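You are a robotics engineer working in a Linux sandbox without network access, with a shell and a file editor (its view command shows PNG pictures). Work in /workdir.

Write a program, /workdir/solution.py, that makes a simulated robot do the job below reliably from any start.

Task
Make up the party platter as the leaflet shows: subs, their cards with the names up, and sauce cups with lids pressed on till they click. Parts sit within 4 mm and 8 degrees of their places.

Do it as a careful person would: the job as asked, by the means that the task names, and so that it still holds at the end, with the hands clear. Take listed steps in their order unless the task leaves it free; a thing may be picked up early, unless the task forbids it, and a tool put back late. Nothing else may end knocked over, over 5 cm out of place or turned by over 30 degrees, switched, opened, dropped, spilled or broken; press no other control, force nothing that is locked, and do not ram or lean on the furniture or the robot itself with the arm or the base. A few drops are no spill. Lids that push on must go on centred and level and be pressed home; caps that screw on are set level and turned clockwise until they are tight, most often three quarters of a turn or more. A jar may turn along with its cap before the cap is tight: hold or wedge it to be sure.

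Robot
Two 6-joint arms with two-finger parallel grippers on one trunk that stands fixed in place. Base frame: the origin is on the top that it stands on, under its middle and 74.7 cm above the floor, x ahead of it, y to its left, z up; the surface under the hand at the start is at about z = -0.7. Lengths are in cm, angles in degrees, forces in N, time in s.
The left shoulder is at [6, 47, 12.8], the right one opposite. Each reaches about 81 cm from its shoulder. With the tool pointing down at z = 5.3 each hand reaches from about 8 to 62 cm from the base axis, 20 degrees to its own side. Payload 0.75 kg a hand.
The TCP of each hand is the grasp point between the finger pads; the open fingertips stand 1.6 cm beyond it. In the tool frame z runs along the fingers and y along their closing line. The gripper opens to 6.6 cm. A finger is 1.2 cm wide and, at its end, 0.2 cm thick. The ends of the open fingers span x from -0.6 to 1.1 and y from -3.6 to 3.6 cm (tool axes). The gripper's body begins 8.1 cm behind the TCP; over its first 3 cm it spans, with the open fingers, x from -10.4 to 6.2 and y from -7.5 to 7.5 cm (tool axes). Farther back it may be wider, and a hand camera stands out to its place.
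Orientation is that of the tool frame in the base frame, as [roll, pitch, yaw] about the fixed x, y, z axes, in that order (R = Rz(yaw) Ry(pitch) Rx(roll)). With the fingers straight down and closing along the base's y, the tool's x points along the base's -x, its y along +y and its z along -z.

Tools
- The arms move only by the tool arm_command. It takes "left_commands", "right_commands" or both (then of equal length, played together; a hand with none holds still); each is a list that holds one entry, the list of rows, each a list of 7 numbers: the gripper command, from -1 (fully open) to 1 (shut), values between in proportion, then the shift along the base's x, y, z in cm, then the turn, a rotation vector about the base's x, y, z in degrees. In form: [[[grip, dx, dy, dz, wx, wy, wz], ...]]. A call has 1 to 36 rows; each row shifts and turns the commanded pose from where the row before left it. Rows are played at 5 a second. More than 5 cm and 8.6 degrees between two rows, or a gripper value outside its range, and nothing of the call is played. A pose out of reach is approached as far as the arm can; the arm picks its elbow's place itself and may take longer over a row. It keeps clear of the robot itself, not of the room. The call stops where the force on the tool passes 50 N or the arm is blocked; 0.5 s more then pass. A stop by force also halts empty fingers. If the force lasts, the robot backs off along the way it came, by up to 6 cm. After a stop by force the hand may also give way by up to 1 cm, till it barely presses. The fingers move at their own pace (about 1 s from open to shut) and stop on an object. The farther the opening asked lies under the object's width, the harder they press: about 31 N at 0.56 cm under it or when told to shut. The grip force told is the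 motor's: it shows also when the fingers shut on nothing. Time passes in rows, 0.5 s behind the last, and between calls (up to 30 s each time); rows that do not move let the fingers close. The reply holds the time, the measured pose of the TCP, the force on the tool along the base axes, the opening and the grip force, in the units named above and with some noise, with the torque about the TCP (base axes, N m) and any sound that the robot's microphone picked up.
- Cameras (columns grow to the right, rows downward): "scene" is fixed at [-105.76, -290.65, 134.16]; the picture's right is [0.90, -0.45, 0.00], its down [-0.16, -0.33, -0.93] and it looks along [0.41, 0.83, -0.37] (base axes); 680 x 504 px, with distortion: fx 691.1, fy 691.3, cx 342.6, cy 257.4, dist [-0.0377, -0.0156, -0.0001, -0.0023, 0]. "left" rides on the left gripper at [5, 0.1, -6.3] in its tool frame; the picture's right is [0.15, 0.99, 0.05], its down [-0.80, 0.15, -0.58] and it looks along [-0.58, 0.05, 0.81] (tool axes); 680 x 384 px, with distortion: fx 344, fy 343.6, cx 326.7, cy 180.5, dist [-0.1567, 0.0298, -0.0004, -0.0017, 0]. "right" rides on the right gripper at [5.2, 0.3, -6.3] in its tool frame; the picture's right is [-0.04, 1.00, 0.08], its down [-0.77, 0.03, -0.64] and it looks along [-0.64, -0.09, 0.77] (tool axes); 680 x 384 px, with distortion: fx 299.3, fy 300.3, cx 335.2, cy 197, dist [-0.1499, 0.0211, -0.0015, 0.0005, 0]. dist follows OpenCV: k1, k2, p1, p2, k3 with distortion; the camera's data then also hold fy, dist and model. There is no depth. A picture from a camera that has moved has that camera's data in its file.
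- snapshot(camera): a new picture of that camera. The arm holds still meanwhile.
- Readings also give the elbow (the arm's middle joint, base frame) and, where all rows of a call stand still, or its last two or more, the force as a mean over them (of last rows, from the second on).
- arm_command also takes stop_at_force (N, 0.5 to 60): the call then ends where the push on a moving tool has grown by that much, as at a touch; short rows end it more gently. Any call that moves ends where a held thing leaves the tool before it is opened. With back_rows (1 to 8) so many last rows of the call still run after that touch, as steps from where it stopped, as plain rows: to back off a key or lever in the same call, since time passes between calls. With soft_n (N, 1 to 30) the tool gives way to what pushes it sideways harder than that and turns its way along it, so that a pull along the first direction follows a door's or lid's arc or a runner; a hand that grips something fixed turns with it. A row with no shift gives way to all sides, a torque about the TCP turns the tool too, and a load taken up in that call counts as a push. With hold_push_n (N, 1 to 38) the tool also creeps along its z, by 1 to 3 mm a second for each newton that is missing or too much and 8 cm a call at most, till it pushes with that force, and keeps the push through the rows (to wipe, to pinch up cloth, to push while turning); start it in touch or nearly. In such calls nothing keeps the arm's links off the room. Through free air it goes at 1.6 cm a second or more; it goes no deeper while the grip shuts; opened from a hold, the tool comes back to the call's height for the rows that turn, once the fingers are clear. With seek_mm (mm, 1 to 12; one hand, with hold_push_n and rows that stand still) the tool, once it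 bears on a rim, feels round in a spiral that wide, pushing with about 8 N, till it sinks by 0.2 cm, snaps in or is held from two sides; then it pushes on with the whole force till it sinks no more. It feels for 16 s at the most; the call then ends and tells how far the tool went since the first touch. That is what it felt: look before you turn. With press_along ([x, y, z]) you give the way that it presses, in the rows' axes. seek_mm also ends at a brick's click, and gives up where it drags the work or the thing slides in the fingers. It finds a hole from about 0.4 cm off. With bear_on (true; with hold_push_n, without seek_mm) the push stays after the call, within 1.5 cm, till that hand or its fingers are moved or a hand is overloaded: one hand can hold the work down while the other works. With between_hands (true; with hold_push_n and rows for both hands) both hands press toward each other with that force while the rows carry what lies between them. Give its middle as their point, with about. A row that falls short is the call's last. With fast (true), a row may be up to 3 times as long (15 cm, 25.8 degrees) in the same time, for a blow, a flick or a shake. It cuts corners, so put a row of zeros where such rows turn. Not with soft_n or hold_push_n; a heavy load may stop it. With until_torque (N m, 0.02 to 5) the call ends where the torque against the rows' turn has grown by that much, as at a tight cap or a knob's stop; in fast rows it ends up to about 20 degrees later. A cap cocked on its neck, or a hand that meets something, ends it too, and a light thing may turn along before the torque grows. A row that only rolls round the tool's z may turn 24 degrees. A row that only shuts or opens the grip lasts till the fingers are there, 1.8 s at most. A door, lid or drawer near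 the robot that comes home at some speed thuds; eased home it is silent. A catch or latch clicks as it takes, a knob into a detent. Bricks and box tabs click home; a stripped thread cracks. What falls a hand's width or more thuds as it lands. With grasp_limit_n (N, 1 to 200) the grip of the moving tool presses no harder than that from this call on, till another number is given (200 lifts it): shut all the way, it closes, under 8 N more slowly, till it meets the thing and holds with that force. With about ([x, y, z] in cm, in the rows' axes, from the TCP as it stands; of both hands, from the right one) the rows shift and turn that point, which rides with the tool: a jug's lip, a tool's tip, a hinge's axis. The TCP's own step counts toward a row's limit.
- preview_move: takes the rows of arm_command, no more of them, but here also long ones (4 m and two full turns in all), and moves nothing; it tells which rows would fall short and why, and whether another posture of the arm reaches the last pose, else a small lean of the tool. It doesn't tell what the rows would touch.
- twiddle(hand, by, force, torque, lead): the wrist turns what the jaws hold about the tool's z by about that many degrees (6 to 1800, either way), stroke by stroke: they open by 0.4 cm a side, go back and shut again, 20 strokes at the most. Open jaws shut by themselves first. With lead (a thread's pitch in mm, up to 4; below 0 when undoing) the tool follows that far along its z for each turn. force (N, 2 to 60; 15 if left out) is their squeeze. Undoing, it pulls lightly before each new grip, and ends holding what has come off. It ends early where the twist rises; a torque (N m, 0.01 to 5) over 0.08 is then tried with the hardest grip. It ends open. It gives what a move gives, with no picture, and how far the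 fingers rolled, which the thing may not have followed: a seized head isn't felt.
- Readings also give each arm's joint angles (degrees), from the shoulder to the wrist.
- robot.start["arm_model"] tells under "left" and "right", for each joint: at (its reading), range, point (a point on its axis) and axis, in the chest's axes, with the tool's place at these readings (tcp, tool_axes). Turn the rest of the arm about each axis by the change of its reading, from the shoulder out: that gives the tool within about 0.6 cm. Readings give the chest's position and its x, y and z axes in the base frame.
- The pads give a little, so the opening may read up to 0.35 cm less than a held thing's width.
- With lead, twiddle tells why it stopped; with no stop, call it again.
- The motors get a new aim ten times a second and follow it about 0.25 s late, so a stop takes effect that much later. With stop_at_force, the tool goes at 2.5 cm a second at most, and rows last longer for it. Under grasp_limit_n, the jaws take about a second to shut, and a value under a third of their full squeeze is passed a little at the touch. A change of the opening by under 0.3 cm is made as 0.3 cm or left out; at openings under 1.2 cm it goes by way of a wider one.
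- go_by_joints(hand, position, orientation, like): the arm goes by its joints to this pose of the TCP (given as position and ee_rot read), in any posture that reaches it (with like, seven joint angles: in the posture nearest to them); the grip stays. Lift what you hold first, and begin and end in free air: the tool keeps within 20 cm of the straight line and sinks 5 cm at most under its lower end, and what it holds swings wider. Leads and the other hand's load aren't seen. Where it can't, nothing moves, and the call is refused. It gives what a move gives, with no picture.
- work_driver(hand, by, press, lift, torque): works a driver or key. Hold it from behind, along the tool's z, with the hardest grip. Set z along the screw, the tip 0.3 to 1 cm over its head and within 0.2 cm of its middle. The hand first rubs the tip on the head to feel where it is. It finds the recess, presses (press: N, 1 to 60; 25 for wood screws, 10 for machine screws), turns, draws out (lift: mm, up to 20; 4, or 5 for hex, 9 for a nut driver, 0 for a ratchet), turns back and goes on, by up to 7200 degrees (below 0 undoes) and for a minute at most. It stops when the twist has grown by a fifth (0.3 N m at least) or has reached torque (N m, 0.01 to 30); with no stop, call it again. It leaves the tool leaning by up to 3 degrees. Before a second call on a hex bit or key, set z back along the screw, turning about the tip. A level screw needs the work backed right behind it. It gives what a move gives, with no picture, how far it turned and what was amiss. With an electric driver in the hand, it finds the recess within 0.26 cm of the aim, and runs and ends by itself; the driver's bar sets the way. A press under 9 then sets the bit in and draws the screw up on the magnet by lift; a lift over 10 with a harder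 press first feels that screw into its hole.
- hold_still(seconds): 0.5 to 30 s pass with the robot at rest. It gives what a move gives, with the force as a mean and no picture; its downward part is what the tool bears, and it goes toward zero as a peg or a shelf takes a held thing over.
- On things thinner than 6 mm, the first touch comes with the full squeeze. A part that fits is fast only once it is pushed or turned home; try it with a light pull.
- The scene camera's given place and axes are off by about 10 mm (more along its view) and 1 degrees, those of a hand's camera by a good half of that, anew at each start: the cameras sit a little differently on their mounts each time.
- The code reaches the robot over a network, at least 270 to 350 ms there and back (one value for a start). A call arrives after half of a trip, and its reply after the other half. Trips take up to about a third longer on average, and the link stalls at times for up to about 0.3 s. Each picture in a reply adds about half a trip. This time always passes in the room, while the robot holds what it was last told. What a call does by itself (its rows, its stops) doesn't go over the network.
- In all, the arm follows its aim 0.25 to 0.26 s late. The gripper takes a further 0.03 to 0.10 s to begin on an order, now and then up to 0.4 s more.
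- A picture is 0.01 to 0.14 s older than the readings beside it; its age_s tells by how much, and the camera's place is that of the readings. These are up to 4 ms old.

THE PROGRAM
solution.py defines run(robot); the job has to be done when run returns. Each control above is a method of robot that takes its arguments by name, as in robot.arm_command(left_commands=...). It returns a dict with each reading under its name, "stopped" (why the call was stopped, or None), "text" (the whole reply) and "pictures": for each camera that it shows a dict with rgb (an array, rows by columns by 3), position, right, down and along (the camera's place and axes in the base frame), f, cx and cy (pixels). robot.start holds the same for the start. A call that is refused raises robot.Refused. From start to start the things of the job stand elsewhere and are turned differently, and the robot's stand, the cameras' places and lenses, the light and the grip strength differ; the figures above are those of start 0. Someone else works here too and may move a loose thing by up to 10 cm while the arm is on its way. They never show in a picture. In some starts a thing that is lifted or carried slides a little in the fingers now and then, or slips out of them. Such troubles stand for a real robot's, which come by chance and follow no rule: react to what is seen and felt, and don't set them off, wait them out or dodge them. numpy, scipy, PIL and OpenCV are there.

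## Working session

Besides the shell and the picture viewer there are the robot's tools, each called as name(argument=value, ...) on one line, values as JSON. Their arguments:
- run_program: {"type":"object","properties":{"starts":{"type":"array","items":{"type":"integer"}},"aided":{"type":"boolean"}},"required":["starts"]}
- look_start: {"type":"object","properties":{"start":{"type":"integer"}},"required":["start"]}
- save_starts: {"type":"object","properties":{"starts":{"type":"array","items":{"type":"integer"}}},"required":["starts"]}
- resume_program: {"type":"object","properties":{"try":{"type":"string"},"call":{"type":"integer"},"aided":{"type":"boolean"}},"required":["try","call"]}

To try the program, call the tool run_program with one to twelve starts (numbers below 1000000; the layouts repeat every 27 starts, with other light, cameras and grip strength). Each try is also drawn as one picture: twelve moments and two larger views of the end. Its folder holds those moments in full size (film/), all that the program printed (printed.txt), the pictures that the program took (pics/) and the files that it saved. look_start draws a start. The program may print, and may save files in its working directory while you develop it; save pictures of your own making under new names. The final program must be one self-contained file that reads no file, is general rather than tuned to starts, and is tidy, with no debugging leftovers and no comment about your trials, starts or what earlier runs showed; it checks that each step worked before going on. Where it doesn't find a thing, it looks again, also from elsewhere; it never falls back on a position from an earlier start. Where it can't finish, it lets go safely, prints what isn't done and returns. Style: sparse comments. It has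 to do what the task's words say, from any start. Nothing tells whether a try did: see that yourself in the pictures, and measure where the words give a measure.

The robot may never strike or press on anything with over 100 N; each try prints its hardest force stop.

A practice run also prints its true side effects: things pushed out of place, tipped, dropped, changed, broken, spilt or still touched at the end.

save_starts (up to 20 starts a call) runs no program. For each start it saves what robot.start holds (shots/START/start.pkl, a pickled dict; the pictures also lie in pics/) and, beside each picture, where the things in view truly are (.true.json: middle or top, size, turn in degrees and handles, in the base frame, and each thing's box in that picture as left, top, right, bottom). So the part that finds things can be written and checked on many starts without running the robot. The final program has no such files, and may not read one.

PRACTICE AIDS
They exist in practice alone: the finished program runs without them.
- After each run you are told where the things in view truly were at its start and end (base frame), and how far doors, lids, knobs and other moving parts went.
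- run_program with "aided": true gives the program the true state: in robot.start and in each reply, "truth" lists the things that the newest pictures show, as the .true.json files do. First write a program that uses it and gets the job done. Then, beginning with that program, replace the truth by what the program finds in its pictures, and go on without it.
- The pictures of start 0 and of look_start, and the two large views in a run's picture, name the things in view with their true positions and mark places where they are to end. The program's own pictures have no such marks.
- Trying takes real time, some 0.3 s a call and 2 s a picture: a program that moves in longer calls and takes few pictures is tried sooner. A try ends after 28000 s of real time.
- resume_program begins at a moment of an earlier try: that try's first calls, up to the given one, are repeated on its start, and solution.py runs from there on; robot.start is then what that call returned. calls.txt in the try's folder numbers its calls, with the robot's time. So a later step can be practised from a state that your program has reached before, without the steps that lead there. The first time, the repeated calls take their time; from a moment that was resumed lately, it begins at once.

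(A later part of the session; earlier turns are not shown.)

```bash
cd /workdir; cat src/a_geom.py src/b_vision.py src/c_arm.py
```

```text
import copy
import itertools
from contextlib import suppress

import cv2
import numpy as np
from scipy import ndimage
from scipy.optimize import linear_sum_assignment
from scipy.spatial.transform import Rotation

HANDS = ("left", "right")
UP = np.array([0.0, 0.0, 1.0])


# ---------------------------------------------------------------- geometry

def unit(v):
    v = np.asarray(v, float)
    return v / np.maximum(np.linalg.norm(v, axis=-1, keepdims=True), 1e-12)


def wrap(angle, period=360.0):
    return (angle + period / 2) % period - period / 2


def turn(vector):
    return cv2.Rodrigues(np.radians(np.asarray(vector, float)))[0]


def turn_of(R):
    return Rotation.from_matrix(R[:3, :3]).as_rotvec(degrees=True)


def rot_x(a):
    c, s = np.cos(np.radians(a)), np.sin(np.radians(a))
    return np.array([[1, 0, 0], [0, c, -s], [0, s, c]])


def rot_y(a):
    c, s = np.cos(np.radians(a)), np.sin(np.radians(a))
    return np.array([[c, 0, s], [0, 1, 0], [-s, 0, c]])


def rot_z(a):
    c, s = np.cos(np.radians(a)), np.sin(np.radians(a))
    return np.array([[c, -s, 0], [s, c, 0], [0, 0, 1]])


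def pose(p=(0, 0, 0), R=None):
    T = np.eye(4)
    T[:3, 3] = p
    if R is not None:
        T[:3, :3] = R[:3, :3]
    return T


def inv(T):
    return pose(-T[:3, :3].T @ T[:3, 3], T[:3, :3].T)


def apply(T, points):
    return np.asarray(points, float) @ T[:3, :3].T + T[:3, 3]


def placed(Ts, points):
    """The points as each of the poses carries them."""
    return np.asarray(points, float) @ np.swapaxes(Ts[:, :3, :3], 1, 2) + Ts[:, None, :3, 3]


def nudge(v):
    return pose(v[:3], turn(v[3:6]))


def shifted(T, d):
    return pose(d) @ T


def difference(A, B):
    """Shift and turn, in base axes, that lead from pose B to pose A."""
    return np.r_[A[:3, 3] - B[:3, 3], turn_of(A[:3, :3] @ B[:3, :3].T)]


def moved(T, d):
    return pose(T[:3, 3] + d[:3], turn(d[3:]) @ T[:3, :3])


def bearing(v):
    return np.degrees(np.arctan2(v[1], v[0]))


def heading(a):
    return np.array([np.cos(np.radians(a)), np.sin(np.radians(a)), 0.0])


def angle_between(a, b):
    return np.degrees(np.arccos(np.clip(unit(a) @ unit(b), -1, 1)))


def turn_between(a, b):
    return unit(np.cross(a, b)) * angle_between(a, b)


def downward(yaw, pitch=0.0, roll=0.0):
    """Tool axes: fingers down, camera facing yaw, fingers swung ahead by pitch and to the left by roll."""
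    return rot_z(yaw) @ rot_x(roll) @ rot_y(180 - pitch)


class Kinematics:
    """Waist, shoulder, elbow and a spherical wrist; both arms count their angles alike."""

    def __init__(self, model, chest):
        points = np.array(model["point"]) + chest
        self.shoulder = points[1]
        upper = points[3] - points[1]
        self.upper = np.linalg.norm(upper)
        self.fore = np.linalg.norm(points[5] - points[3])
        self.hand = np.linalg.norm(np.array(model["tcp"]) + chest - points[5])
        out = heading(bearing(points[5] - points[1]))
        self.crank = np.degrees(np.arctan2(upper @ out, upper[2])) - model["at"][1]
        self.limits = np.array(model["range"])[[0, 1, 3, 4, 5, 6]]

    def chain(self, q):
        """Tool pose, and a point and an axis for each joint."""
        R0 = rot_z(q[0])
        elbow = self.shoulder + (R0 @ rot_y(q[1] + self.crank))[:, 2] * self.upper
        R2 = R0 @ rot_y(q[1] + q[2])
        wrist = elbow + R2[:, 2] * self.fore
        R3 = R2 @ rot_z(q[3])
        R5 = R3 @ rot_y(q[4]) @ rot_z(q[5])
        points = np.array([self.shoulder, self.shoulder, elbow, wrist, wrist, wrist])
        axes = np.array([UP, R0[:, 1], R0[:, 1], R2[:, 2], R3[:, 1], R5[:, 2]])
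        return pose(wrist + R5[:, 2] * self.hand, R5), points, axes

    def forward(self, q):
        return self.chain(q)[0]

    def wrist(self, T):
        return T[..., :3, 3] - T[..., :3, 2] * self.hand - self.shoulder

    def inverse(self, T):
        w = self.wrist(T)
        d = np.linalg.norm(w, axis=-1)
        bend = np.arccos(np.clip((d * d - self.upper ** 2 - self.fore ** 2) / (2 * self.upper * self.fore), -1, 1))
        lean = np.arccos(w[..., 2] / d) - np.arctan2(self.fore * np.sin(bend), self.upper + self.fore * np.cos(bend))
        swing = np.arctan2(w[..., 1], w[..., 0])
        M = Rotation.from_euler("zy", -np.stack([swing, lean + bend], -1)).as_matrix() @ T[..., :3, :3]
        q = [swing, lean, bend, np.arctan2(M[..., 1, 2], M[..., 0, 2]), np.arccos(np.clip(M[..., 2, 2], -1, 1)),
             np.arctan2(M[..., 2, 1], -M[..., 2, 0])]
        return np.degrees(np.stack(q, -1)) + [0, -self.crank, self.crank, 0, 0, 0]

    def reaches(self, T, slack, spare):
        q = self.inverse(T)
        inside = np.all((q > self.limits[:, 0] + spare) & (q < self.limits[:, 1] - spare), -1)
        near = np.linalg.norm(self.wrist(T), axis=-1) < self.upper + self.fore - slack
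        return near & inside & (q[..., 2] < 160) & (q[..., 4] > 15) & (np.abs(q[..., 3]) < 100)


# ---------------------------------------------------------------- pictures and edges

def as_bytes(image):
    return np.clip(image + 0.5, 0, 255).astype(np.uint8)


class View:
    """One picture with its lens. T is the camera's pose; free is how far each pixel sees, in thirds of a cm."""

    def __init__(self, picture):
        self.rgb = np.ascontiguousarray(picture["rgb"])
        self.T = pose(picture["position"], Rotation.from_matrix(
            np.c_[picture["right"], picture["down"], picture["along"]]).as_matrix())
        self.f = np.array([picture["f"], picture.get("fy", picture["f"])])
        self.centre = np.array([picture["cx"], picture["cy"]])
        self.dist = np.array(picture.get("dist", np.zeros(5)), float)
        self.size = np.array(self.rgb.shape[1::-1])
        self.free = np.full(self.rgb.shape[:2], 255, np.uint8)
        grey = self.rgb.astype(np.float32).mean(2)
        self.grey = as_bytes(grey)
        self.grain = 1.5 * np.median(np.abs(grey - cv2.blur(grey, (3, 3)))[::3, ::3]) + 0.2
        self.layers = {}

    def layer(self, make, *args):
        key = (make.__name__, args)
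        if key not in self.layers:
            self.layers[key] = as_bytes(make(self.rgb.astype(np.float32), *args))
        return self.layers[key]

    def lens(self, P):
        """Pixels of points in the camera's axes."""
        z = np.maximum(P[..., 2], 0.05)
        x, y = P[..., 0] / z, P[..., 1] / z
        k1, k2, p1, p2, k3 = self.dist.tolist()
        r2 = np.minimum(x * x + y * y, 5.0)
        g = 1 + r2 * (k1 + r2 * (k2 + r2 * k3))
        return np.stack([x * g + 2 * p1 * x * y + p2 * (r2 + 2 * x * x),
                         y * g + p1 * (r2 + 2 * y * y) + 2 * p2 * x * y], -1) * self.f + self.centre

    def project(self, points):
        return self.lens(apply(inv(self.T), points))

    def rays(self, pixels):
        K = np.array([[self.f[0], 0, self.centre[0]], [0, self.f[1], self.centre[1]], [0, 0, 1]])
        flat = cv2.undistortPointsIter(np.asarray(pixels, float).reshape(-1, 1, 2), K, self.dist, None, None,
                                       (cv2.TERM_CRITERIA_COUNT, 30, 0))[:, 0]
        return unit(np.c_[flat, np.ones(len(flat))]) @ self.T[:3, :3].T

    def on_level(self, pixels, z):
        d = self.rays(pixels)
        return self.T[:3, 3] + d * ((z - self.T[2, 3]) / np.minimum(d[:, 2], -0.02))[:, None]

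    def clear(self, P, px=None, margin=3):
        """Which points, in the camera's axes, are in the picture and not hidden."""
        px = self.lens(P) if px is None else px
        ok = P[..., 2] > 0.46 * np.hypot(P[..., 0], P[..., 1])
        for k in (0, 1):
            ok &= (px[..., k] > margin) & (px[..., k] < self.size[k] - 1 - margin)
        at = (px * ok[..., None] + 0.5).astype(int)
        return ok & (self.free[at[..., 1], at[..., 0]] > np.minimum(3 * P[..., 2], 254))

    def sees(self, points):
        return self.clear(apply(inv(self.T), points))

    def hide(self, P, grow, depth=np.mean):
        """Notes that a convex body, given by corners in the camera's axes, hides what is behind it."""
        P = P[P[:, 2] > 0.2]
        if len(P) < 3:
            return
        hull = P[cv2.convexHull((P[:, :2] / P[:, 2:]).astype(np.float32), returnPoints=False)[:, 0]]
        t = np.linspace(0, 1, 10, endpoint=False)[None, :, None]
        rim = (hull[:, None] * (1 - t) + np.roll(hull, -1, 0)[:, None] * t).reshape(-1, 3)
        px = np.round(np.clip(self.lens(rim), -5000, 5000)).astype(np.int32)
        shadow, depth = np.full_like(self.free, 255), int(min(3 * depth(P[:, 2]), 255))
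        cv2.fillPoly(shadow, [px], depth)
        cv2.polylines(shadow, [px], True, depth, 2 * grow)
        self.free = np.minimum(self.free, shadow)

    def without(self, hulls):
        """The same view with what these convex bodies hide left out."""
        view = copy.copy(self)
        for corners in hulls:
            view.hide(apply(inv(self.T), corners), 4, np.min)
        return view

    def probe(self, image, points):
        """The image's values at the points, and which of the points are in sight."""
        P = apply(inv(self.T), points).astype(np.float32)
        px = self.lens(P)
        return sample(image, px), self.clear(P, px)


def sample(image, px):
    px = np.asarray(px, np.float32)
    flat = px.reshape(len(px), -1, 2)
    out = cv2.remap(image, flat[..., 0], flat[..., 1], cv2.INTER_LINEAR, borderMode=cv2.BORDER_REPLICATE)
    return out.reshape(px.shape[:-1] + image.shape[2:]).astype(np.float32)


class Edges:
    """Points on a model's edges with the edges' direction and a direction towards their brighter side."""

    def __init__(self, points, along, bright):
        self.points = np.asarray(points, float)
        self.along = np.broadcast_to(along, self.points.shape).astype(float)
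        self.bright = np.broadcast_to(bright, self.points.shape).astype(float)

    def __len__(self):
        return len(self.points)

    def __getitem__(self, keep):
        return Edges(self.points[keep], self.along[keep], self.bright[keep])

    def scaled(self, factor):
        return Edges(self.points * factor, self.along, self.bright)

    def facing(self, eye):
        return np.sum(unit(eye - self.points) * self.bright, 1)

    def placed(self, T):
        return Edges(apply(T, self.points), self.along @ T[:3, :3].T, self.bright @ T[:3, :3].T)

    @staticmethod
    def join(parts):
        return Edges(*(np.vstack([getattr(p, name) for p in parts]) for name in ("points", "along", "bright")))

    @staticmethod
    def line(a, b, bright, count, inset=0.06):
        a, b = np.array(a, float), np.array(b, float)
        return Edges(a + np.linspace(inset, 1 - inset, count)[:, None] * (b - a), unit(b - a), bright)

    @staticmethod
    def circle(centre, radius, count, sign=1):
        a = np.linspace(0, 2 * np.pi, count, endpoint=False)
        out = np.c_[np.cos(a), np.sin(a), 0 * a]
        return Edges(np.array(centre) + radius * out, np.cross(UP, out), sign * out)

    @staticmethod
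    def rectangle(centre, half, density):
        (x, y, z), (a, b) = centre, half
        return Edges.join(
            [Edges.line((x - a, y + s * b, z), (x + a, y + s * b, z), (0, s, 0), int(density * a) + 1) for s in (1, -1)]
            + [Edges.line((x + s * a, y - b, z), (x + s * a, y + b, z), (s, 0, 0), int(density * b) + 1,
                          0.06 if b > 1 else 0.5) for s in (1, -1)])

    def pixels(self, view):
        """Pixels and unit normals, towards the brighter side, of edges in the camera's axes."""
        px, ahead, aside = view.lens(self.points + 0.02 * np.array([0 * self.along, self.along, self.bright]))
        n = unit(ahead - px)[:, ::-1] * [-1, 1]
        return px, n * np.where(np.sum(n * (aside - px), 1) < 0, -1, 1)[:, None]


def edge_response(image, px, n, reach, ridge=False):
    """Strength of a step (or of a bright line) at each half pixel along the normals."""
    steps = np.arange(-2 * reach - 12, 2 * reach + 13) / 2
    t = np.c_[-n[:, 1], n[:, 0]]
    grid = px[:, None, None] + steps[None, :, None, None] * n[:, None, None] \
        + np.array([-2.0, -1.0, 0.0, 1.0, 2.0])[None, None, :, None] * t[:, None, None]
    profile = sample(image, grid).mean(2)
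    if ridge:
        smooth = ndimage.gaussian_filter1d(profile, 1.6, axis=1)
        sides = [smooth - np.roll(ndimage.minimum_filter1d(smooth, 9, axis=1), k, 1) for k in (7, -7)]
        response = np.minimum(-12 * ndimage.gaussian_filter1d(profile, 2.6, axis=1, order=2), np.minimum(*sides))
    else:
        response = 6 * ndimage.gaussian_filter1d(profile, 1.6, axis=1, order=1)
    return steps[11:-11], response[:, 11:-11]


def find_edges(image, px, n, reach, least, ridge=False):
    """Offsets along the normals of the likeliest edges, and their weights (0 where there is none)."""
    steps, g = edge_response(image, px, n, reach, ridge)
    mid = g[:, 1:-1]
    peak = (mid >= g[:, :-2]) & (mid > g[:, 2:]) & (mid > least)
    score = np.where(peak, np.sqrt(np.abs(mid)) * np.exp(-0.8 * (steps[1:-1] / reach) ** 2), 0)
    k = score.argmax(1) + 1
    rows = np.arange(len(px))
    a, b, c = g[rows, k - 1], g[rows, k], g[rows, k + 1]
    offset = steps[k] + 0.25 * (a - c) / np.minimum(a - 2 * b + c, -1e-6)
    found = score.max(1) > 0
    return np.where(found, offset, 0), np.where(found, np.minimum(1, b / (4 * least)), 0)


def steepest(rgb, px, n):
    """Offsets to where the colour changes fastest; blur carries a tint beyond its true edge."""
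    steps = np.arange(-18, 19) / 2
    grid = px[:, None, None] + steps[None, :, None, None] * n[:, None, None] \
        + np.array([-1.5, 0.0, 1.5])[None, None, :, None] * (n[:, ::-1] * [-1, 1])[:, None, None]
    slope = ndimage.gaussian_filter1d(sample(rgb, grid).mean(2), 2.2, axis=1, order=1)
    g = np.sum(slope[:, 10:-10] * slope[:, 15:-15].sum(1, keepdims=True), 2)
    weight = np.maximum(g - 0.6 * g.max(1, keepdims=True), 1e-9)
    return weight @ steps[10:-10] / weight.sum(1)


class Fit:
    """A model's pose, with what speaks for it."""

    def __init__(self, T):
        self.T = T
        self.tried = self.hits = self.least_share = 0
        self.information = np.zeros((6, 6))

    @property
    def share(self):
        return self.hits / max(self.tried, 1)

    @property
    def merit(self):
        return self.hits * self.share


def slopes(view, T, points, normals):
    """How far model points move along their normals in the picture for each nudge of the model's pose."""
    P = apply(T, points)
    px = view.lens(P + 1e-3 * np.r_[np.zeros((1, 3)), T[:3, :3].T][:, None])
    g = np.sum((px[1:] - px[0]) * normals, 2).T / 1e-3
    return px[0], np.c_[g, np.radians(np.cross(points, g))]


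def match_edges(view, model, T, reach):
    """Rows of model point, matching pixel, normal and weight, and the number of points tried."""
    found, tried = [np.zeros((0, 8))], 0
    for edges, image, least, kind in model(view, inv(T)[:3, 3]):
        edges = edges[view.clear(apply(T, edges.points))]
        if len(edges):
< truncated lines 382-422 >
....24, 1.3),
          (-2.5, -1.6, 1.66, 0.4, 2.02), (-3.1, -1.8, 1.8, 0.45, 3.1), (-4.0, -2.13, 2.0, 0.55, 3.75),
          (-5.5, -2.7, 2.2, 0.7, 3.9), (-8.1, -2.9, 2.2, 0.9, 4.2)]


def finger_bodies(width):
    for side in (1, -1):
        rings = [[(x, side * (y + width / 2), z) for x in (x0, x1) for y in (y0, y1)] for z, x0, x1, y0, y1 in FINGER]
        for a, b in zip(rings, rings[1:]):
            yield np.array(a + b)


def finger_edges(width):
    parts = []
    for side in (1, -1):
        for a, b, bright, count in (((0.855, 0.165, 1.6), (1.565, 1.79, -2.0), (1, 1, 1), 20),
                                    ((0.7, 0.0, 1.61), (0.0, 0.0, 1.61), (0, -1, 1), 5),
                                    ((-0.14, -0.005, 1.6), (-2.13, 0.545, -4.0), (0, -1, 0), 20)):
            ends = (np.array([a, b]) + [0, width / 2, 0]) * [1, side, 1]
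            parts.append(Edges.line(*ends, np.array(bright) * [1, side, 1], count))
    return Edges.join(parts)


def hand_spheres(width):
    """Rows of centre and radius that cover the fingers, the body and its cameras."""
    finger = [(0.36, 0.45, 0.08, 1.5, 0.1), (0.28, 0.52, 0.41, 0.5, 0.31), (0.15, 0.65, 0.82, -1.0, 0.58),
              (0.0, 0.8, 1.22, -2.5, 0.9), (0.0, 1.45, 1.75, -4.7, 1.4), (0.0, 0.8, 1.75, -6.5, 1.4)]
    return np.array([(x + i * dx, j * (y + width / 2), z, r) for x, dx, y, z, r in finger for i in (1, -1) for j in (1, -1)]
                    + [(x, y, -8.7, 1.7) for x in (-1, 1) for y in (-6.4, -3.2, 0, 3.2, 6.4)]
                    + [(5.1, 0, -8, 2.3), (-9.2, 0, -11.7, 3.2), (-7.3, 0, -12.3, 3.0), (-0.7, 0, -11.5, 3.7),
                       (0, 0, -16, 4.7), (0, 0, -20, 5.0)])


class Mishap(Exception):
    pass


class Blocked(Mishap):
    pass


class Arm:
    """Moves one arm in true coordinates, making up for its joint errors and its friction."""

    # Spread of the joint offsets, the base's shift and tilt, and the camera's shift and turn.
    SPREAD = np.array([1.5, 0.8, 0.8, 3, 2, 3] + [0.6, 0.4, 0.3, 0.4, 0.4] + [0.6] * 3 + [0.5] * 3)
    JOINTS, ZONE = [0, 1, 3, 4, 5, 6], (11.6, 11.6, 16.2)
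    # Each joint rests off its command by its drag, its drag and its sag under load, and a local bias.
    PLAY = np.array([[0.3, 0.1, 0.15, 0.22, 0.11, 0.36], [0, 0.17, 0.25, 0, 0, 0], [0, 0.36, 0.4, 0.3, 0.5, 0], [0] * 6])
    PLAY_SPREAD = np.array([[0.06] * 6, [0, 0.04, 0.06, 0, 0, 0], [0, 0.06, 0.1, 0.3, 0.3, 0], [0.08] * 6])
    STIFFNESS = np.radians([6000, 27000, 25000, 8000, 8000, 1500])

    def __init__(self, robot, name):
        self.robot, self.name = robot, name
        start = robot.start
        model, chest = start["arm_model"][name], np.array(start["chest position"])
        self.kin = Kinematics(model, chest)
        self.side = np.sign(self.kin.shoulder[1])
        tool = pose(np.array(model["tcp"]) + chest, Rotation.from_matrix(np.array(model["tool_axes"]).T).as_matrix())
        self.signs = np.sign(np.sum(self.kin.chain(self.kin.inverse(tool))[2] * np.array(model["axis"])[self.JOINTS], 1))
        picture = start["pictures"].get(name) or robot.snapshot(camera=name)["pictures"][name]
        self.given_mount = inv(tool) @ View(picture).T
        self.set_errors(np.zeros(len(self.SPREAD)))
        self.load, self.hold, self.open_view, self.clicked = None, None, None, False
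        self.read(start)
        self.asked = self.width
        self.play = self.PLAY.copy()
        self.doubt = np.diag(np.r_[np.zeros(6), self.PLAY_SPREAD.ravel()] ** 2)
        self.lose_aim(0.3)

    def set_errors(self, errors):
        self.errors = errors
        about = pose(self.kin.shoulder)
        self.base = about @ nudge([*errors[6:11], 0]) @ inv(about)
        self.mount = self.given_mount @ nudge(errors[11:])

    def true(self, q):
        return self.base @ self.kin.forward(q + self.errors[:6])

    def motor(self, T):
        return self.kin.inverse(inv(self.base) @ T) - self.errors[:6]

    def reaches(self, T, slack=0.6, spare=7.0):
        return self.kin.reaches(inv(self.base) @ T, slack, spare)

    def drawn_in(self, T, slack=0.9):
        """The pose, moved level towards the shoulder as far as needed to be in reach."""
        w = self.kin.wrist(inv(self.base) @ T)
        most = np.sqrt(max((self.kin.upper + self.kin.fore - slack) ** 2 - w[2] ** 2, 100))
        return shifted(T, -heading(bearing(w)) * max(np.hypot(*w[:2]) - most, 0))

    def drawn_out(self, T):
        """The pose, moved level as far as needed for the load to rise clear of the shoulder."""
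        if not self.load:
            return T
        out = self.load_points(T) - self.kin.shoulder
        return shifted(T, heading(bearing(out.mean(0))) * max(self.ZONE[0] + 0.3 - np.hypot(*out.T[:2]).min(), 0))

    @property
    def T(self):
        return self.true(self.q)

    @property
    def holding(self):
        return self.load is not None and self.width > 1.4 * self.load.half[1] - 0.12

    def load_points(self, T):
        rings = apply(T @ self.hold @ inv(self.load.T), self.load.solid().corners()[::2]).reshape(2, -1, 3)
        return np.linspace(rings, np.roll(rings, 1, 1), 3, endpoint=False).reshape(-1, 3)

    def spheres(self, Ts, width=None, loaded=True):
        """Centres, for each of the poses, and radii of spheres round the hand, its load and the forearm."""
        spheres = hand_spheres(width or max(self.width, self.asked))
        if self.load and loaded:
            spheres = np.r_[spheres, self.load_points(pose()) @ np.eye(3, 4)]
        out = self.kin.wrist(Ts)[:, None]
        forearm = self.kin.shoulder + out * (1 - np.outer([0.12, 0.24, 0.36], [1, 1, 0]))
        return np.hstack([placed(Ts, spheres[:, :3]), forearm]), np.r_[spheres[:, 3], 4, 4, 4]

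    def off_base(self, Ts, width=None):
        """For each pose, the room between the hand and the zone that the robot keeps free round the shoulder."""
        room, spheres = np.full(len(Ts), 6.0), hand_spheres(width or max(self.width, self.asked))
        near = np.linalg.norm((Ts[:, :3, 3] - self.kin.shoulder)[:, :2], axis=1) < 28
        if near.any():
            as_read = np.array([self.kin.forward(q) for q in self.motor(Ts[near])])
            zone = Solid(pose(self.kin.shoulder * [1, 1, 0]), self.ZONE, self.ZONE[0])
            room[near] = gaps(placed(as_read, spheres[:, :3]), spheres[:, 3], [zone])[:, 0]
        return room

    def solids(self, fingers=True):
        points = self.kin.chain(self.q)[1]
        fore = pose((points[2] + points[3]) / 2, rot_z(self.q[0]) @ rot_y(self.q[1] + self.q[2]))
        boxes = [((0, 0, -9), (2.7, 7.7, 1.6), 1), ((5.1, 0, -8.3), (2.4, 2.3, 2.4), 1),
                 ((-8, 0, -12), (4, 2.6, 2.8), 2), ((0, 0, -17), (4.5, 4.5, 7.5), 4)]
        for side in (1, -1) * fingers:
            boxes += [((0.2, side * (self.width / 2 + y), z), (x, y, height), 0)
                      for x, y, z, height in ((0.9, 0.4, 0.7, 0.9), (1.5, 0.9, -1.4, 1.2), (2.5, 1.8, -5.0, 2.4))]
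        return [Solid(self.T @ pose(at), half, rounding) for at, half, rounding in boxes] + [
            Solid(fore, (4.5, 4.5, self.kin.fore / 2 + 3), 4)]

    def hulls(self):
        return [solid.corners() for solid in self.solids(False)] + [apply(self.T, body) for body in finger_bodies(self.width)]

    def read(self, reply):
        self.reply = reply
        q = self.signs * np.array(reply[self.name + "_joint angles"])[self.JOINTS]
        T, points, axes = self.kin.chain(q)
        J = np.radians(np.cross(axes, T[:3, 3] - points)).T
        miss = np.array(reply[self.name + "_position"]) - T[:3, 3]
        self.q = q + J.T @ np.linalg.solve(J @ J.T + 0.15 * np.eye(3), miss)
        self.width = reply[self.name + "_gripper_width"]
        self.force = np.array(reply.get(self.name + "_mean force", reply[self.name + "_ft_force"]))
        heard = reply["text"].partition("heard:")[2].partition("\n")[0]
        self.clicked |= "snap" in heard or "click" in heard
        if self.load:
            self.load.T = self.T @ self.hold

    def send(self, steps, **options):
        grip = float(np.clip(1 - 2 * self.asked / OPEN, -1, 1))
        rows = [[grip, *map(float, step)] for step in steps]
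        try:
            self.read(self.robot.arm_command(**{self.name + "_commands": [rows]}, **options))
        except self.robot.Refused as refusal:
            raise Blocked(str(refusal)) from refusal
        if self.reply["stopped"] or "out of reach" in self.reply["text"]:
            self.lose_aim()
            raise Blocked(self.reply["stopped"] or "out of reach")

    def lag_terms(self, q, way):
        T, points, axes = self.kin.chain(q)
        levers = [-np.cross(axes, c - points)[:, 2] / 30 for c in (points[2], points[3], T[:3, 3])]
        weight = levers[0] * (np.arange(6) < 2) + levers[1] + 0.7 * levers[2]
        return np.array([-way, -way * np.abs(weight), weight, np.ones(6)])

    def aim_for(self, q, way, push=0.0):
        """What to command for the joints to come to q, with the fingertips pushing straight down."""
        T, points, axes = self.kin.chain(q)
        strain = -push * np.cross(axes, apply(T, TIP) - points)[:, 2] / self.STIFFNESS
        return self.kin.forward(q + strain - np.sum(self.lag_terms(q, way) * self.play, 0))

    def lose_aim(self, by=1.0):
        self.aim = self.aim_for(self.q, np.zeros(6))
        self.doubt[:6], self.doubt[:, :6] = 0, 0
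        self.doubt[:6, :6] = by ** 2 * np.eye(6)

    def follow(self, path, rest=1, free=True, push=0.0):
        """Plays poses one a row. Each joint is led by its lag, which free moves keep measuring."""
        start, aim, steps = self.q, self.aim, []
        q, way, run, pace = start, np.zeros(6), np.zeros(6), 0
        for T in path:
            change = np.clip(self.motor(self.drawn_in(T, 0.25)), *(self.kin.limits + [3, -3]).T) - q
            go = np.abs(change) > 0.03
            run = np.where(go & (np.sign(change) != way), 0, run) + go * np.abs(change)
            way = np.where(go, np.sign(change), way)
            q, pace = q + go * change, 0.5 * pace + np.abs(change).max()
            last, aim = aim, self.aim_for(q, way, push)
            step = difference(aim, last)
            pieces = int(max(np.linalg.norm(step[:3]) / 4.95, np.linalg.norm(step[3:]) / 8.5)) + 1
            steps += [step / pieces] * pieces
        steps += [np.zeros(6)] * rest
        for k in range(0, len(steps), 36):
            self.send(steps[k:k + 36])
        self.aim = aim
        fade = np.r_[np.ones(24), [np.exp(-np.abs(q - start).max() / 30)] * 6]
        self.doubt = self.doubt * np.outer(fade, fade) + np.diag((1 - fade ** 2) * self.PLAY_SPREAD[3, 0] ** 2)
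        if free:
            direct, went = np.abs(q - start - way * run) < 0.1, self.q - start
            real = np.where(direct, np.sign(went) * (np.abs(went) > 0.08), way)
            q = q + np.sum((self.lag_terms(q, real) - self.lag_terms(q, way)) * self.play, 0)
            self.learn_play(q, real, np.where((real != 0) & (direct | (run > 0.5)), 0.06 + 0.015 * pace, 0.4))

    def learn_play(self, q, way, noise):
        T, points, axes = self.kin.chain(q)
        J = np.c_[np.radians(np.cross(axes, T[:3, 3] - points)), axes @ T[:3, :3]].T
        H = np.hstack([np.linalg.inv(J), *map(np.diag, self.lag_terms(q, way))])
        gain = self.doubt @ H.T @ np.linalg.inv(H @ self.doubt @ H.T + np.diag(noise ** 2))
        change = gain @ (self.q - q)
        self.aim = shifted(self.aim @ pose(R=turn(change[3:6])), change[:3])
        self.play += change[6:].reshape(4, 6)
        self.doubt -= gain @ H @ self.doubt

    def line(self, A, B, step=3.0):
        d = difference(B, A)
        count = int(max(np.linalg.norm(d[:3]) / step, np.linalg.norm(d[3:]) / 7)) + 1
        return [moved(A, d * k / count) for k in range(1, count + 1)]

    def arc(self, A, B, inward=0.0, fineness=1):
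        """A way on which the wrist swings round the shoulder while the tool turns about the vertical."""
        qa, qb = self.motor(A), self.motor(B)
        about = (qb[0] - qa[0]) - (qb[5] - qa[5])
        M = B[:3, :3] @ A[:3, :3].T
        yaw = about + wrap(bearing([M[0, 0] + M[1, 1], M[1, 0] - M[0, 1]]) - about)
        lean = turn_of(rot_z(-yaw) @ M)
        a, b = (np.array([bearing(w), np.hypot(*w[:2]), w[2]]) for w in map(self.kin.wrist, (A, B)))

        def at(share):
            t = share ** 2 * (3 - 2 * share) if inward else share
            swing, out, up = a + t * (b - a) - [0, 4 * share * (1 - share) * inward, 0]
            R = rot_z(t * yaw) @ turn(t * lean) @ A[:3, :3]
            return pose(self.kin.shoulder + heading(swing) * out + up * UP + R[:, 2] * self.kin.hand, R)

        probe = [at(t) for t in np.linspace(0, 1, 9)]
        d = np.array([difference(n, p) for p, n in zip(probe, probe[1:])])
        count = int(8 * fineness * (np.linalg.norm(d.reshape(-1, 2, 3), axis=2) / [4.2, 7.8]).max()) + 1
        return [at(k / count) for k in range(1, count + 1)]

    def glide(self, T, step=3.0, **options):
        self.follow(self.line(self.T, T, step), **options)

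    def settle(self, T, within=0.06, tries=3, free=True):
        for _ in range(tries):
            d = difference(T, self.T)
            if np.linalg.norm(d[:3] * [1, 1, 0.5]) < within and np.linalg.norm(d[3:]) < 8 * within:
                break
            self.follow([T], rest=2, free=free)

    def jaws(self, width):
        self.asked = width
        self.send([np.zeros(6)])

    def squeeze(self, force):
        """Shuts the jaws with that force and waits till they stand."""
        self.asked = 0
        self.send([np.zeros(6)] * 4, grasp_limit_n=force)
        for _ in range(4):
            before = self.width
            self.send([np.zeros(6)] * 2)
            if before - self.width < 0.04:
                break

    def look(self):
        view = View(self.robot.snapshot(camera=self.name)["pictures"][self.name])
        view.hand, view.width = self.name, self.width
        view.q = self.kin.inverse(view.T @ inv(self.given_mount))
        if self.asked == OPEN:
            self.open_view = view
        return self.locate(view)

    def locate(self, view):
        view.tool = self.true(view.q)
        view.T = view.tool @ self.mount
        view.free = np.full_like(view.free, 255)
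        for body in finger_bodies(view.width):
            view.hide(apply(inv(self.mount), body), 5)
        return view

    def spot(self, swing, out, z, yaw=0.0, pitch=-12.0):
        """A pose given round the shoulder; swing and yaw count towards the other arm."""
        return pose(self.kin.shoulder * [1, 1, 0] + heading(-self.side * swing) * out + z * UP,
                    downward(-self.side * (swing + yaw), pitch))

    def aimed_at(self, point, distance, R, ahead=1.6):
        """The pose with axes R that has the point in view beyond the fingertips, or between them."""
        eye = self.mount[:3, 3]
        return pose(point - R @ (eye + distance * unit(np.array([ahead, 0, 1.6]) - eye)), R)
```

```bash
cd /workdir; sed -n 222,259p src/b_vision.py; sed -n 1,12p src/c_arm.py; cat src/d_platter.py src/f_plan.py
```

```text
    """Rows of model point, matching pixel, normal and weight, and the number of points tried."""
    found, tried = [np.zeros((0, 8))], 0
    for edges, image, least, kind in model(view, inv(T)[:3, 3]):
        edges = edges[view.clear(apply(T, edges.points))]
        if len(edges):
            px, n = edges.placed(T).pixels(view)
            offset, weight = find_edges(image, px, n, reach, least, kind == "line")
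            if kind == "tint" and reach <= 6:
                offset += steepest(view.rgb, px + offset[:, None] * n, n)
            found.append(np.c_[edges.points, px + offset[:, None] * n, n, weight][weight > 0])
            tried += len(edges)
    return np.vstack(found), tried


def fit_edges(views, model, T, spread, reaches, start=None):
    """Pulls a model onto the pictures. model(view, eye) lists (edges, image, least strength, kind)."""
    fit = Fit(T if start is None else start)
    prior = np.linalg.inv(spread) if np.ndim(spread) == 2 else np.diag(1 / np.square(spread))
    for reach in reaches:
        matches = [match_edges(view, model, inv(view.T) @ fit.T, reach) for view in views]
        fit.tried, fit.hits = sum(tried for _, tried in matches), 0
        if sum(len(found) for found, _ in matches) < 6:
            break
        every = np.vstack([found for found, _ in matches])
        for width in (0.6, 0.35, 0.2, 0.15):
            px, J = map(np.vstack, zip(*(slopes(view, inv(view.T) @ fit.T, found[:, :3], found[:, 5:7])
                                         for view, (found, _) in zip(views, matches))))
            miss = np.sum((every[:, 3:5] - px) * every[:, 5:7], 1)
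            scale = max(width * reach, 0.6)
            w = every[:, 7] / (1 + (miss / scale) ** 2) ** 2 / scale ** 2
            fit.information = J.T @ (J * w[:, None])
            gone = inv(T) @ fit.T
            pull = prior @ np.r_[gone[:3, 3], turn_of(gone)]
            fit.T = fit.T @ nudge(np.linalg.solve(fit.information + prior, J.T @ (w * miss) - pull))
        fit.hits = int(np.sum(np.abs(miss) < max(1.2, 0.3 * reach)))
        near = np.split(np.abs(miss) < 2.5, np.cumsum([len(found) for found, _ in matches]))
        fit.least_share = min((hit.sum() + 3) / (tried + 4) for hit, (_, tried) in zip(near, matches))
    return fit


# ---------------------------------------------------------------- arms

OPEN = 6.6
TIP = np.array([0.35, 0.0, 1.6])
# Cross-sections of a finger: z, least and greatest x, and inner and outer face beyond half the opening.
FINGER = [(1.61, -0.14, 0.86, 0.0, 0.17), (0.6, -0.5, 1.06, 0.1, 0.63), (-0.9, -1.03, 1.35, 0.24, 1.3),
          (-2.5, -1.6, 1.66, 0.4, 2.02), (-3.1, -1.8, 1.8, 0.45, 3.1), (-4.0, -2.13, 2.0, 0.55, 3.75),
          (-5.5, -2.7, 2.2, 0.7, 3.9), (-8.1, -2.9, 2.2, 0.9, 4.2)]




# ---------------------------------------------------------------- platter and calibration

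class Platter:
    """Its frame lies in the middle of its top, with y towards the card slots. Sizes are for scale 1."""

    HALF, HEIGHT, DEPTH = (16.0, 12.63), 1.78, 1.265
    POCKETS = [[(x, y, 0) for y in (6.093, -1.265)] for x in (-10.32, 0, 10.32)]
    SLOTS = [(x, 11.167, 0) for x in (-10.32, 0, 10.32)]
    WELLS = [(7.79 * k, -8.948, 0) for k in (-1.5, -0.5, 0.5, 1.5)]
    RIM = Edges.rectangle((0, 0, 0), HALF, 10)
    FOOT = Edges.rectangle((0, 0, -HEIGHT), HALF, 10)
    HOLLOWS = Edges.join([Edges.rectangle(c, (4.584, 3.005), 10) for c in sum(POCKETS, [])]
                         + [Edges.circle(c, 2.577, 96) for c in WELLS])
    SLITS = Edges.join([Edges.rectangle(c, (3.25, 0.172), 7) for c in SLOTS])

    def __init__(self, T, scale):
        self.T, self.scale, self.loads = T, scale, []

    @property
    def table(self):
        return self.T[2, 3] - self.HEIGHT * self.scale

    def solid(self):
        half = np.array([*self.HALF, self.HEIGHT / 2]) * self.scale
        return Solid(self.T @ pose(-half[2] * UP), half)

    def thinned(self, edges, eye):
        """The edges at this scale, with fewer points the farther they are and none behind what it bears."""
        edges = edges.scaled(self.scale)
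        every = np.clip(np.linalg.norm(edges.points - eye, axis=1) // 7, 1, 4)
        edges = edges[np.arange(len(edges)) % every == 0]
        rays = edges.points + (eye - edges.points) * np.array([0.1, 1.2, 2.4, 3.4, 5, 6.4])[:, None, None] / max(eye[2], 7)
        return edges[np.all([load.distance(rays).min(0) > 0.2 for load in self.loads], 0)] if self.loads else edges

    def outline(self, view, eye):
        rim, foot = self.thinned(self.RIM, eye), self.thinned(self.FOOT, eye)
        return [(Edges.join([rim[rim.facing(eye) < 0], foot[foot.facing(eye) > 0]]), view.layer(not_black), 12, "step")]

    def model(self, view, eye):
        rim, hollows, slits = (self.thinned(e, eye) for e in (self.RIM, self.HOLLOWS, self.SLITS))
        return [(Edges.join([rim[rim.facing(eye) < 0], hollows[hollows.facing(eye) < -0.12], slits]),
                 view.grey, 1 + 1.5 * view.grain, "step")]

    def with_foot(self, view, eye):
        foot = self.thinned(self.FOOT, eye)
        return self.model(view, eye) + [(foot[foot.facing(eye) > 0], view.grey, 6, "step")]

    def lock(self, view, T, spread=(2, 2, 1.5, 3, 3, 5), tries=8):
        """Fits the platter in a view from a rough guess of its pose."""
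        best = fit_edges([view], self.model, T, spread, (14, 9, 6, 4, 3))
        random = np.random.default_rng(0)
        for k in range(tries):
            if best.share > 0.9:
                break
            start = T @ nudge(random.normal(size=6) * spread * min(0.1 * k, 0.5))
            start = fit_edges([view], self.outline, T, spread, (35, 22, 14, 8), start).T
            best = max(best, fit_edges([view], self.model, T, spread, (12, 8, 5, 3, 3), start), key=lambda f: f.merit)
        return best

    def search(self, view):
        rough, best = black_oblong([view], self.scale, self.T[2, 3]), Fit(self.T)
        for extra in (0, 180, 90, 270):
            fit = self.lock(view, rough @ pose(R=rot_z(extra)), (3, 3, 3, 4, 4, 8), 4)
            best = max(best, fit, key=lambda f: f.share * (f.hits > 120))
            if best.share > 0.93:
                break
        return best


def not_black(rgb):
    return np.minimum(2 * rgb.max(2) - rgb.min(2), 170)


def level_grid(x, y, z, pitch):
    X, Y = np.meshgrid(np.arange(*x, pitch), np.arange(*y, pitch), indexing="ij")
    return np.stack([X, Y, np.full_like(X, z)], -1)


def find_oblong(grid, likeness, half):
    """The pose, either way round, of the oblong that best covers where likeness is above zero."""
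    pitch = grid[1, 0, 0] - grid[0, 0, 0]
    span = (-39 * pitch, 39.5 * pitch)
    around, guesses = level_grid(span, span, 0, pitch), []
    for yaw in range(0, 180, 6):
        beyond = (np.abs(around @ rot_z(yaw))[..., :2] - half).max(2)
        score = cv2.filter2D(likeness.astype(np.float32), -1, np.where(beyond < 0, 1.0, -1.5 * (beyond < 3)),
                             borderType=cv2.BORDER_CONSTANT)
        guesses.append((score.max(), pose(grid[np.unravel_index(score.argmax(), score.shape)], rot_z(yaw))))
    return max(guesses, key=lambda guess: guess[0])[1]


def black_oblong(views, scale, top):
    grid = level_grid((5, 70), (-55, 55), top, 0.6)
    tones, seen = map(np.array, zip(*(view.probe(view.layer(not_black), grid) for view in views)))
    black = np.sum(seen * np.clip((135 - tones) / 25, -1, 1), 0) / np.maximum(seen.sum(0), 1)
    return find_oblong(grid, black, np.multiply(Platter.HALF, scale))


def measure_mount(arm, views):
    """Fits of the fingers in the given views; they tie the camera to the fingertips."""
    shifts = np.array(list(itertools.product(np.arange(-1.6, 1.61, 0.16), repeat=3)))
    score = 0
    for view in views:
        edges = finger_edges(view.width)[::3].placed(inv(arm.given_mount))
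        n = edges.pixels(view)[1]
        px = view.lens(edges.points + shifts[:, None])
        image = view.layer(not_black)
        score = score + sum(sample(image, px + d * n) - sample(image, px - d * n) for d in (3, 7)).sum(1)
    start = pose(shifts[score.argmax()]) @ inv(arm.given_mount)
    fits = []
    for view in views:
        view.free = np.full_like(view.free, 255)
        fit = fit_edges([view], lambda v, eye: [(finger_edges(v.width), v.grey, 8, "step")],
                        view.T @ start, (0.3, 0.3, 0.3, 1, 1, 1), (10, 6, 4, 3))
        fit.T = inv(view.T) @ fit.T
        if fit.share > 0.6:
            fits.append(fit)
    return fits


def twists(frame, points, axes):
    """Nudges of a frame for a degree about each of the axes through the points."""
    return np.c_[np.radians(np.cross(axes, frame[:3, 3] - points)) @ frame[:3, :3], axes @ frame[:3, :3]].T


def slides(frame, axes):
    return np.c_[axes @ frame[:3, :3], 0 * axes].T


def calibrate(arms, platter, sights, fingers):
    """Solves for both arms' errors and the platter's pose and scale. Returns each sight's misfit."""
    n = len(Arm.SPREAD)
    spread = np.r_[Arm.SPREAD, Arm.SPREAD, 1e3, 1e3, 0.6, 1e3, 0.06]
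    for _ in range(5):
        now = np.r_[arms[0].errors, arms[1].errors, 0, 0, platter.T[2, 3] - 1.2, 0, platter.scale - 0.96]
        H, g, misfits = np.diag(spread ** -2), -now * spread ** -2, []

        def add(fit, seen, expected, J, factor=1.0):
            gone = inv(seen) @ expected
            miss = np.r_[gone[:3, 3], turn_of(gone)]
            W = np.linalg.inv(np.linalg.inv(fit.information * factor + 1e-6 * np.eye(6))
                              + np.diag([0.02] * 3 + [0.04] * 3) ** 2)
            misfit = miss @ W @ miss
            W /= 1 + misfit / 25
            H[:] += J.T @ W @ J
            g[:] -= J.T @ W @ miss
            return misfit

        for k, arm in enumerate(arms):
            for fit in fingers[arm.name]:
                J, axes = np.zeros((6, len(g))), arm.mount[:3, :3].T
                J[:, k * n + 11:k * n + n] = -np.c_[slides(pose(), axes), twists(pose(), arm.mount[:3, 3], axes)]
                add(fit, fit.T, inv(arm.mount), J, 0.05)
        for view, fit, scale in sights:
            k = HANDS.index(view.hand)
            arm, P = arms[k], platter.T
            tool, points, axes = arm.kin.chain(view.q + arm.errors[:6])
            camera = arm.base @ tool @ arm.mount
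            J = np.zeros((6, len(g)))
            J[:, k * n:k * n + n] = -np.c_[
                twists(P, apply(arm.base, points), axes @ arm.base[:3, :3].T), slides(P, np.eye(3)),
                twists(P, arm.kin.shoulder, np.eye(3)[:2]), slides(P, camera[:3, :3].T),
                twists(P, camera[:3, 3], camera[:3, :3].T)]
            J[:, -5:-1] = np.eye(6)[:, [0, 1, 2, 5]]
            J[:3, -1] = inv(fit.T)[:3, 3] / scale
            misfits.append(add(fit, pose(fit.T[:3, 3] * platter.scale / scale, fit.T), inv(camera) @ P, J, 0.1))
        step = np.linalg.solve(H, g)
        for k, arm in enumerate(arms):
            arm.set_errors(arm.errors + step[k * n:k * n + n])
        platter.T = platter.T @ nudge([*step[-5:-2], 0, 0, step[-2]])
        platter.scale += step[-1]
    return misfits


# ---------------------------------------------------------------- planning

class Failure(Exception):
    pass


def gaps(points, radii, solids):
    """For each set of spheres and each solid, the least distance between them, up to 6."""
    found = np.full((len(points), len(solids)), 6.0)
    low, high = points - radii[:, None] - 6, points + radii[:, None] + 6
    lowest, highest = low.min(1), high.max(1)
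    for k, solid in enumerate(solids):
        extent = np.abs(solid.T[:3, :3]) @ solid.half
        near = np.all((lowest < solid.T[:3, 3] + extent) & (highest > solid.T[:3, 3] - extent), 1)
        if near.any():
            found[near, k] = np.minimum((solid.distance(points[near]) - radii).min(1), 6)
    return found


def backed(T, by):
    return T @ pose(-by * UP)


class Leg:
    """One pick and put. Without a stop, the part is handed to the other arm."""

    COST = 4.0

    def __init__(self, cost, part, arm, grasp, stop, last):
        self.cost, self.part, self.arm, self.grasp, self.stop, self.last = cost, part, arm, grasp, stop, last


class Planner:
    """Knows what stands where, and finds grasps, ways and places to look from."""

    # How much higher a way runs than it must, and how much nearer to the shoulder.
    DETOURS = ((0, 0), (2.5, 0), (5.5, 0), (2.5, 7), (5.5, 7), (9, 0), (0, 14), (5.5, 14), (9, 14), (5.5, -8), (9, 22))

    def __init__(self, robot):
        self.arms = [Arm(robot, name) for name in HANDS]
        self.platter = Platter(pose((0, 0, 1.2)), 0.96)
        self.parts, self.fixtures, self.rack, self.board = [], [], {}, None
        self.failed_at, self.reserved = [], []

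    def other(self, arm):
        return self.arms[arm is self.arms[0]]

    def robot_solids(self):
        """The mast, drawn out backwards as neither arm gets round it, and the arms' stands."""
        return [Solid(pose(), (5.5, 5.5, 5), 5.5), Solid(pose((-37, 0, 0)), (40, 4.5, 70), 4.5)] + [
            Solid(pose(arm.kin.shoulder * [1, 1, 0]), half, rounding)
            for arm in self.arms for half, rounding in (((10.5, 11, 0.1), 0), ((8, 8, 15), 8))]

    def fences(self):
        """The room's walls may stand anywhere beyond the things."""
        far = np.array([part.at for part in self.parts] + [(64, 53, 0), (64, -56, 0)])
        return [Solid(pose(way * ((far @ way).max() + 60)), (50, 50, 90) + 99 * np.abs(np.cross(way, UP)))
                for way in map(heading, (0, 90, -90))]

    def obstacles(self, but=None):
        loose = [part.solid() for part in self.parts if part is not but and all(part is not arm.load for arm in self.arms)]
        return [*loose, self.platter.solid(), *self.fixtures, *self.rack.values(), *self.reserved, *self.fences()]

    def strain(self, arm, Ts, part=None, width=None, margin=0.0):
        """How awkward each pose of the hand is; infinite where it can't be had."""
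        cost = np.full(len(Ts), np.inf)
        ok = Ts[:, 2, 2] < -0.55
        for probe in (Ts, shifted(Ts, 2.5 * UP)):
            if ok.any():
                ok[ok] = arm.reaches(probe[ok], 0.45, 4.5)
        if ok.any():
            Ts = Ts[ok]
            tight = sum(~arm.reaches(probe, slack, spare) for probe in (Ts, shifted(Ts, 3 * UP), backed(Ts, 5))
                        for slack, spare in ((0.9, 10), (0.6, 7)))
            points, radii = arm.spheres(Ts, width, loaded=part is None)
            room = np.c_[gaps(points, radii, self.obstacles(part)),
                         (points[..., 2] - radii)[:, radii > 1].min(1) - self.platter.table] - margin
            room = np.c_[room, arm.off_base(Ts, width) - margin / 2]
            lean = np.degrees(np.arccos(np.clip(-Ts[:, 2, 2], -1, 1)))
            cost[ok] = 3 * tight + (lean / 32) ** 2 + 5 * np.minimum(Ts[:, 2, 0], 0) ** 2 + (arm.motor(Ts)[:, 5] / 220) ** 2 \
                + np.exp((np.linalg.norm(arm.kin.wrist(Ts), axis=1) - 60) / 1.5) \
                + np.where(room < -0.6, np.inf, 2 * np.exp(-np.maximum(room, -1) / 0.35)).sum(1) \
                + sum(1.5 * np.exp(-np.sum(((Ts - T) / [0.3, 0.3, 0.3, 10]) ** 2, (1, 2))) for T in self.failed_at)
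        return cost

    def grip_costs(self, part, poses, width, seating=False):
        """By pose of the part, arm, grasp and turn that leaves the part looking alike."""
        Ts = np.array(poses)[:, None, None] @ part.turns() @ part.grasps()[:, None]
        stages = np.array(part.leading_in(Ts, part.grasps()[:, None]) if seating else [Ts])
        return np.stack([self.strain(arm, stages.reshape(-1, 4, 4), part, width).reshape(stages.shape[:4]).mean(0)
                         for arm in self.arms], 1)

    def free_spots(self, part):
        spots = level_grid((9, 50), (-42, 42.1), self.platter.table, 1.5).reshape(-1, 3)
        room = np.min([solid.distance(spots * [1, 1, 0] + solid.T[2, 3] * UP * (solid.T[2, 3] < 6))
                       for solid in self.obstacles(part) + [self.board]], 0) - np.hypot(*part.half[:2])
        chosen = []
        for k in np.argsort(np.abs(spots[:, 1]) / 3 - np.minimum(room, 3)):
            if room[k] > 0.5 and len(chosen) < 12 and all(
                    np.linalg.norm(spots[k] - spot) > 4 + abs(spot[1]) / 6 for spot in chosen):
                chosen.append(spots[k])
        return chosen

    def stops(self, part):
        """Poses in which the part can be set down on its way."""
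        if isinstance(part, Card):
            return []
        chosen = self.free_spots(part)
        if isinstance(part, Round):
            return [pose(spot + part.half[2] * UP) for spot in chosen]
        lying = [pose(part.half[2] * UP, rot_z(yaw)) for yaw in range(0, 180, 22)]
        on_end = [pose(part.half[0] * UP, rot_z(yaw) @ rot_y(90)) for yaw in range(0, 360, 30)]
        over_wells = [self.platter.T @ pose(np.multiply(well, part.scale)) @ lying[0] for well in Platter.WELLS]
        return [shifted(T, spot) for spot in chosen for T in lying + on_end * int(part.T[2, 2] < 0.8)] + [
            T for T in over_wells if all(other.solid().distance(T[:3, 3]) > 4.3 * part.scale for other in self.parts)]

    def route(self, part, goal):
        """The first leg of the best way to bring the part to the goal."""
        here = self.grip_costs(part, [part.T], part.opening)[0]
        first, stops = here.min(2) + part.LIFTING, [goal]
        there = self.grip_costs(part, stops, part.opening - 0.6, True).min(3) + part.SEATING
        if (first + there).min() > Leg.COST + 1 and (more := self.stops(part)):
            stops += more
            there = np.r_[there, self.grip_costs(part, more, part.opening).min(3)]
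        to_go = np.r_[0, np.full(len(stops) - 1, np.inf)]
        for _ in range(3):
            onward = (there + to_go[:, None, None]).min(0)
            to_go[1:] = Leg.COST + (there + onward).min((1, 2))[1:]
        totals = first + there + to_go[:, None, None]
        if isinstance(part, Card):
            totals = np.r_[totals, [first + Card.GIVING + Leg.COST + (there[0] + Card.TAKING).min(1)[::-1, None]]]
            stops.append(None)
        stop, arm, grasp = np.unravel_index(totals.argmin(), totals.shape)
        return Leg(totals.min(), part, self.arms[arm], part.turns()[here[arm, grasp].argmin()] @ part.grasps()[grasp],
                   stops[stop], stop == 0)

    def raised(self, arm, T, level):
        points, radii = arm.spheres(T[None])
        return arm.drawn_in(shifted(T, max(level - (points[0, :, 2] - radii).min(), 0) * UP), 0.7)

    def way(self, arm, T):
        """The risk and the poses of the best way up, over the things and down."""
        mate = self.other(arm).solids()
        solids = self.obstacles() + mate
        tops = [part.solid().corners()[:, 2].max() for part in self.parts
                if part.seat is None and part is not arm.load and not isinstance(part, Card)]
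        level, ways = max(tops + [self.platter.table + 3.5]) + 2.0, []
        for higher, inward in self.DETOURS:
            A, B = (self.raised(arm, end, level + higher) for end in (arm.T, T))
            up, down = ([arm.drawn_in(P, 0.5) for P in arm.line(end, pose([*end[:2, 3], top[2, 3]], end), 2.0)]
                        for end, top in ((arm.T, A), (T, B)))
            probes = np.array([A] + arm.arc(A, B, inward, 3))
            room = np.r_[np.minimum(gaps(*arm.spheres(probes), solids).min(1), arm.off_base(probes) + 1),
                         gaps(*arm.spheres(np.array(up + down)), mate).min(1)]
            risk = np.sum(np.maximum(2 - room, 0) ** 3) / 2 + 2 * np.sum(~arm.reaches(probes, 0.3, 3.0))
            ways.append((risk + 0.1 * len(ways), up + [A] + arm.arc(A, B, inward) + down[::-1]))
            if risk < 0.1:
                break
        return min(ways, key=lambda way: way[0])

    def travel(self, arm, T):
        d = difference(T, arm.T)
        if np.hypot(*d[:2]) < 2.5 and np.linalg.norm(d[3:]) < 14:
            return arm.glide(T, 1.0)
        path = [P for P in self.way(arm, T)[1] if np.linalg.norm(difference(P, T)) > 0.5]
        arm.follow(path + [moved(path[-1], share * difference(T, path[-1])) for share in (0.5, 0.8, 0.94, 1)])

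    def vantage(self, arm, point, distance, dislike=None):
        """A pose from which the hand's camera shows the point. dislike gives further costs of poses."""
        ahead, mate = bearing(point - arm.kin.shoulder), self.other(arm)
        options = np.array(list(itertools.product((1, 1.35, 1.8, 2.3), (1.6, -0.6), range(-160, 161, 20), range(-45, 55, 14))))
        Ts = np.array([arm.aimed_at(point, distance * farther, downward(ahead + yaw, pitch), x)
                       for farther, x, yaw, pitch in options])
        cost = self.strain(arm, Ts, margin=2.0) / 3 + 3 * options[:, 0] + 0.8 * (options[:, 1] < 0)
        Ts, cost = Ts[cost < 40], cost[cost < 40]
        if not len(Ts):
            return self.home(arm)
        # Either hand has to be able to rise past the other.
        room = [gaps(*arm.spheres(shifted(Ts, by)), mate.solids()).min(1) + np.linalg.norm(by) / 10
                for by in [5 * mate.T[:3, 2], *np.outer(range(-8, 17, 4), UP)]]
        cost += np.exp(5 - 1.3 * np.min(room, 0)) + np.abs(arm.motor(Ts) - arm.q).max(1) / 300
        return Ts[np.argmin(cost + (dislike(Ts) if dislike else 0))] if cost.min() < 40 else self.home(arm)

    @staticmethod
    def home(arm):
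        return arm.spot(-4, 22, 22, 0, -20)

    def park(self, arm):
        """Takes the arm home, after the other one if that stands in its way."""
        if np.linalg.norm(difference(arm.T, self.home(arm))) > 8:
            mate, risk = self.other(arm), self.way(arm, self.home(arm))[0]
            if risk > 12 and np.linalg.norm((arm.T - mate.T)[:2, 3]) < 25 and self.way(mate, self.home(mate))[0] < risk / 2:
                self.travel(mate, self.home(mate))
            self.travel(arm, self.home(arm))
```

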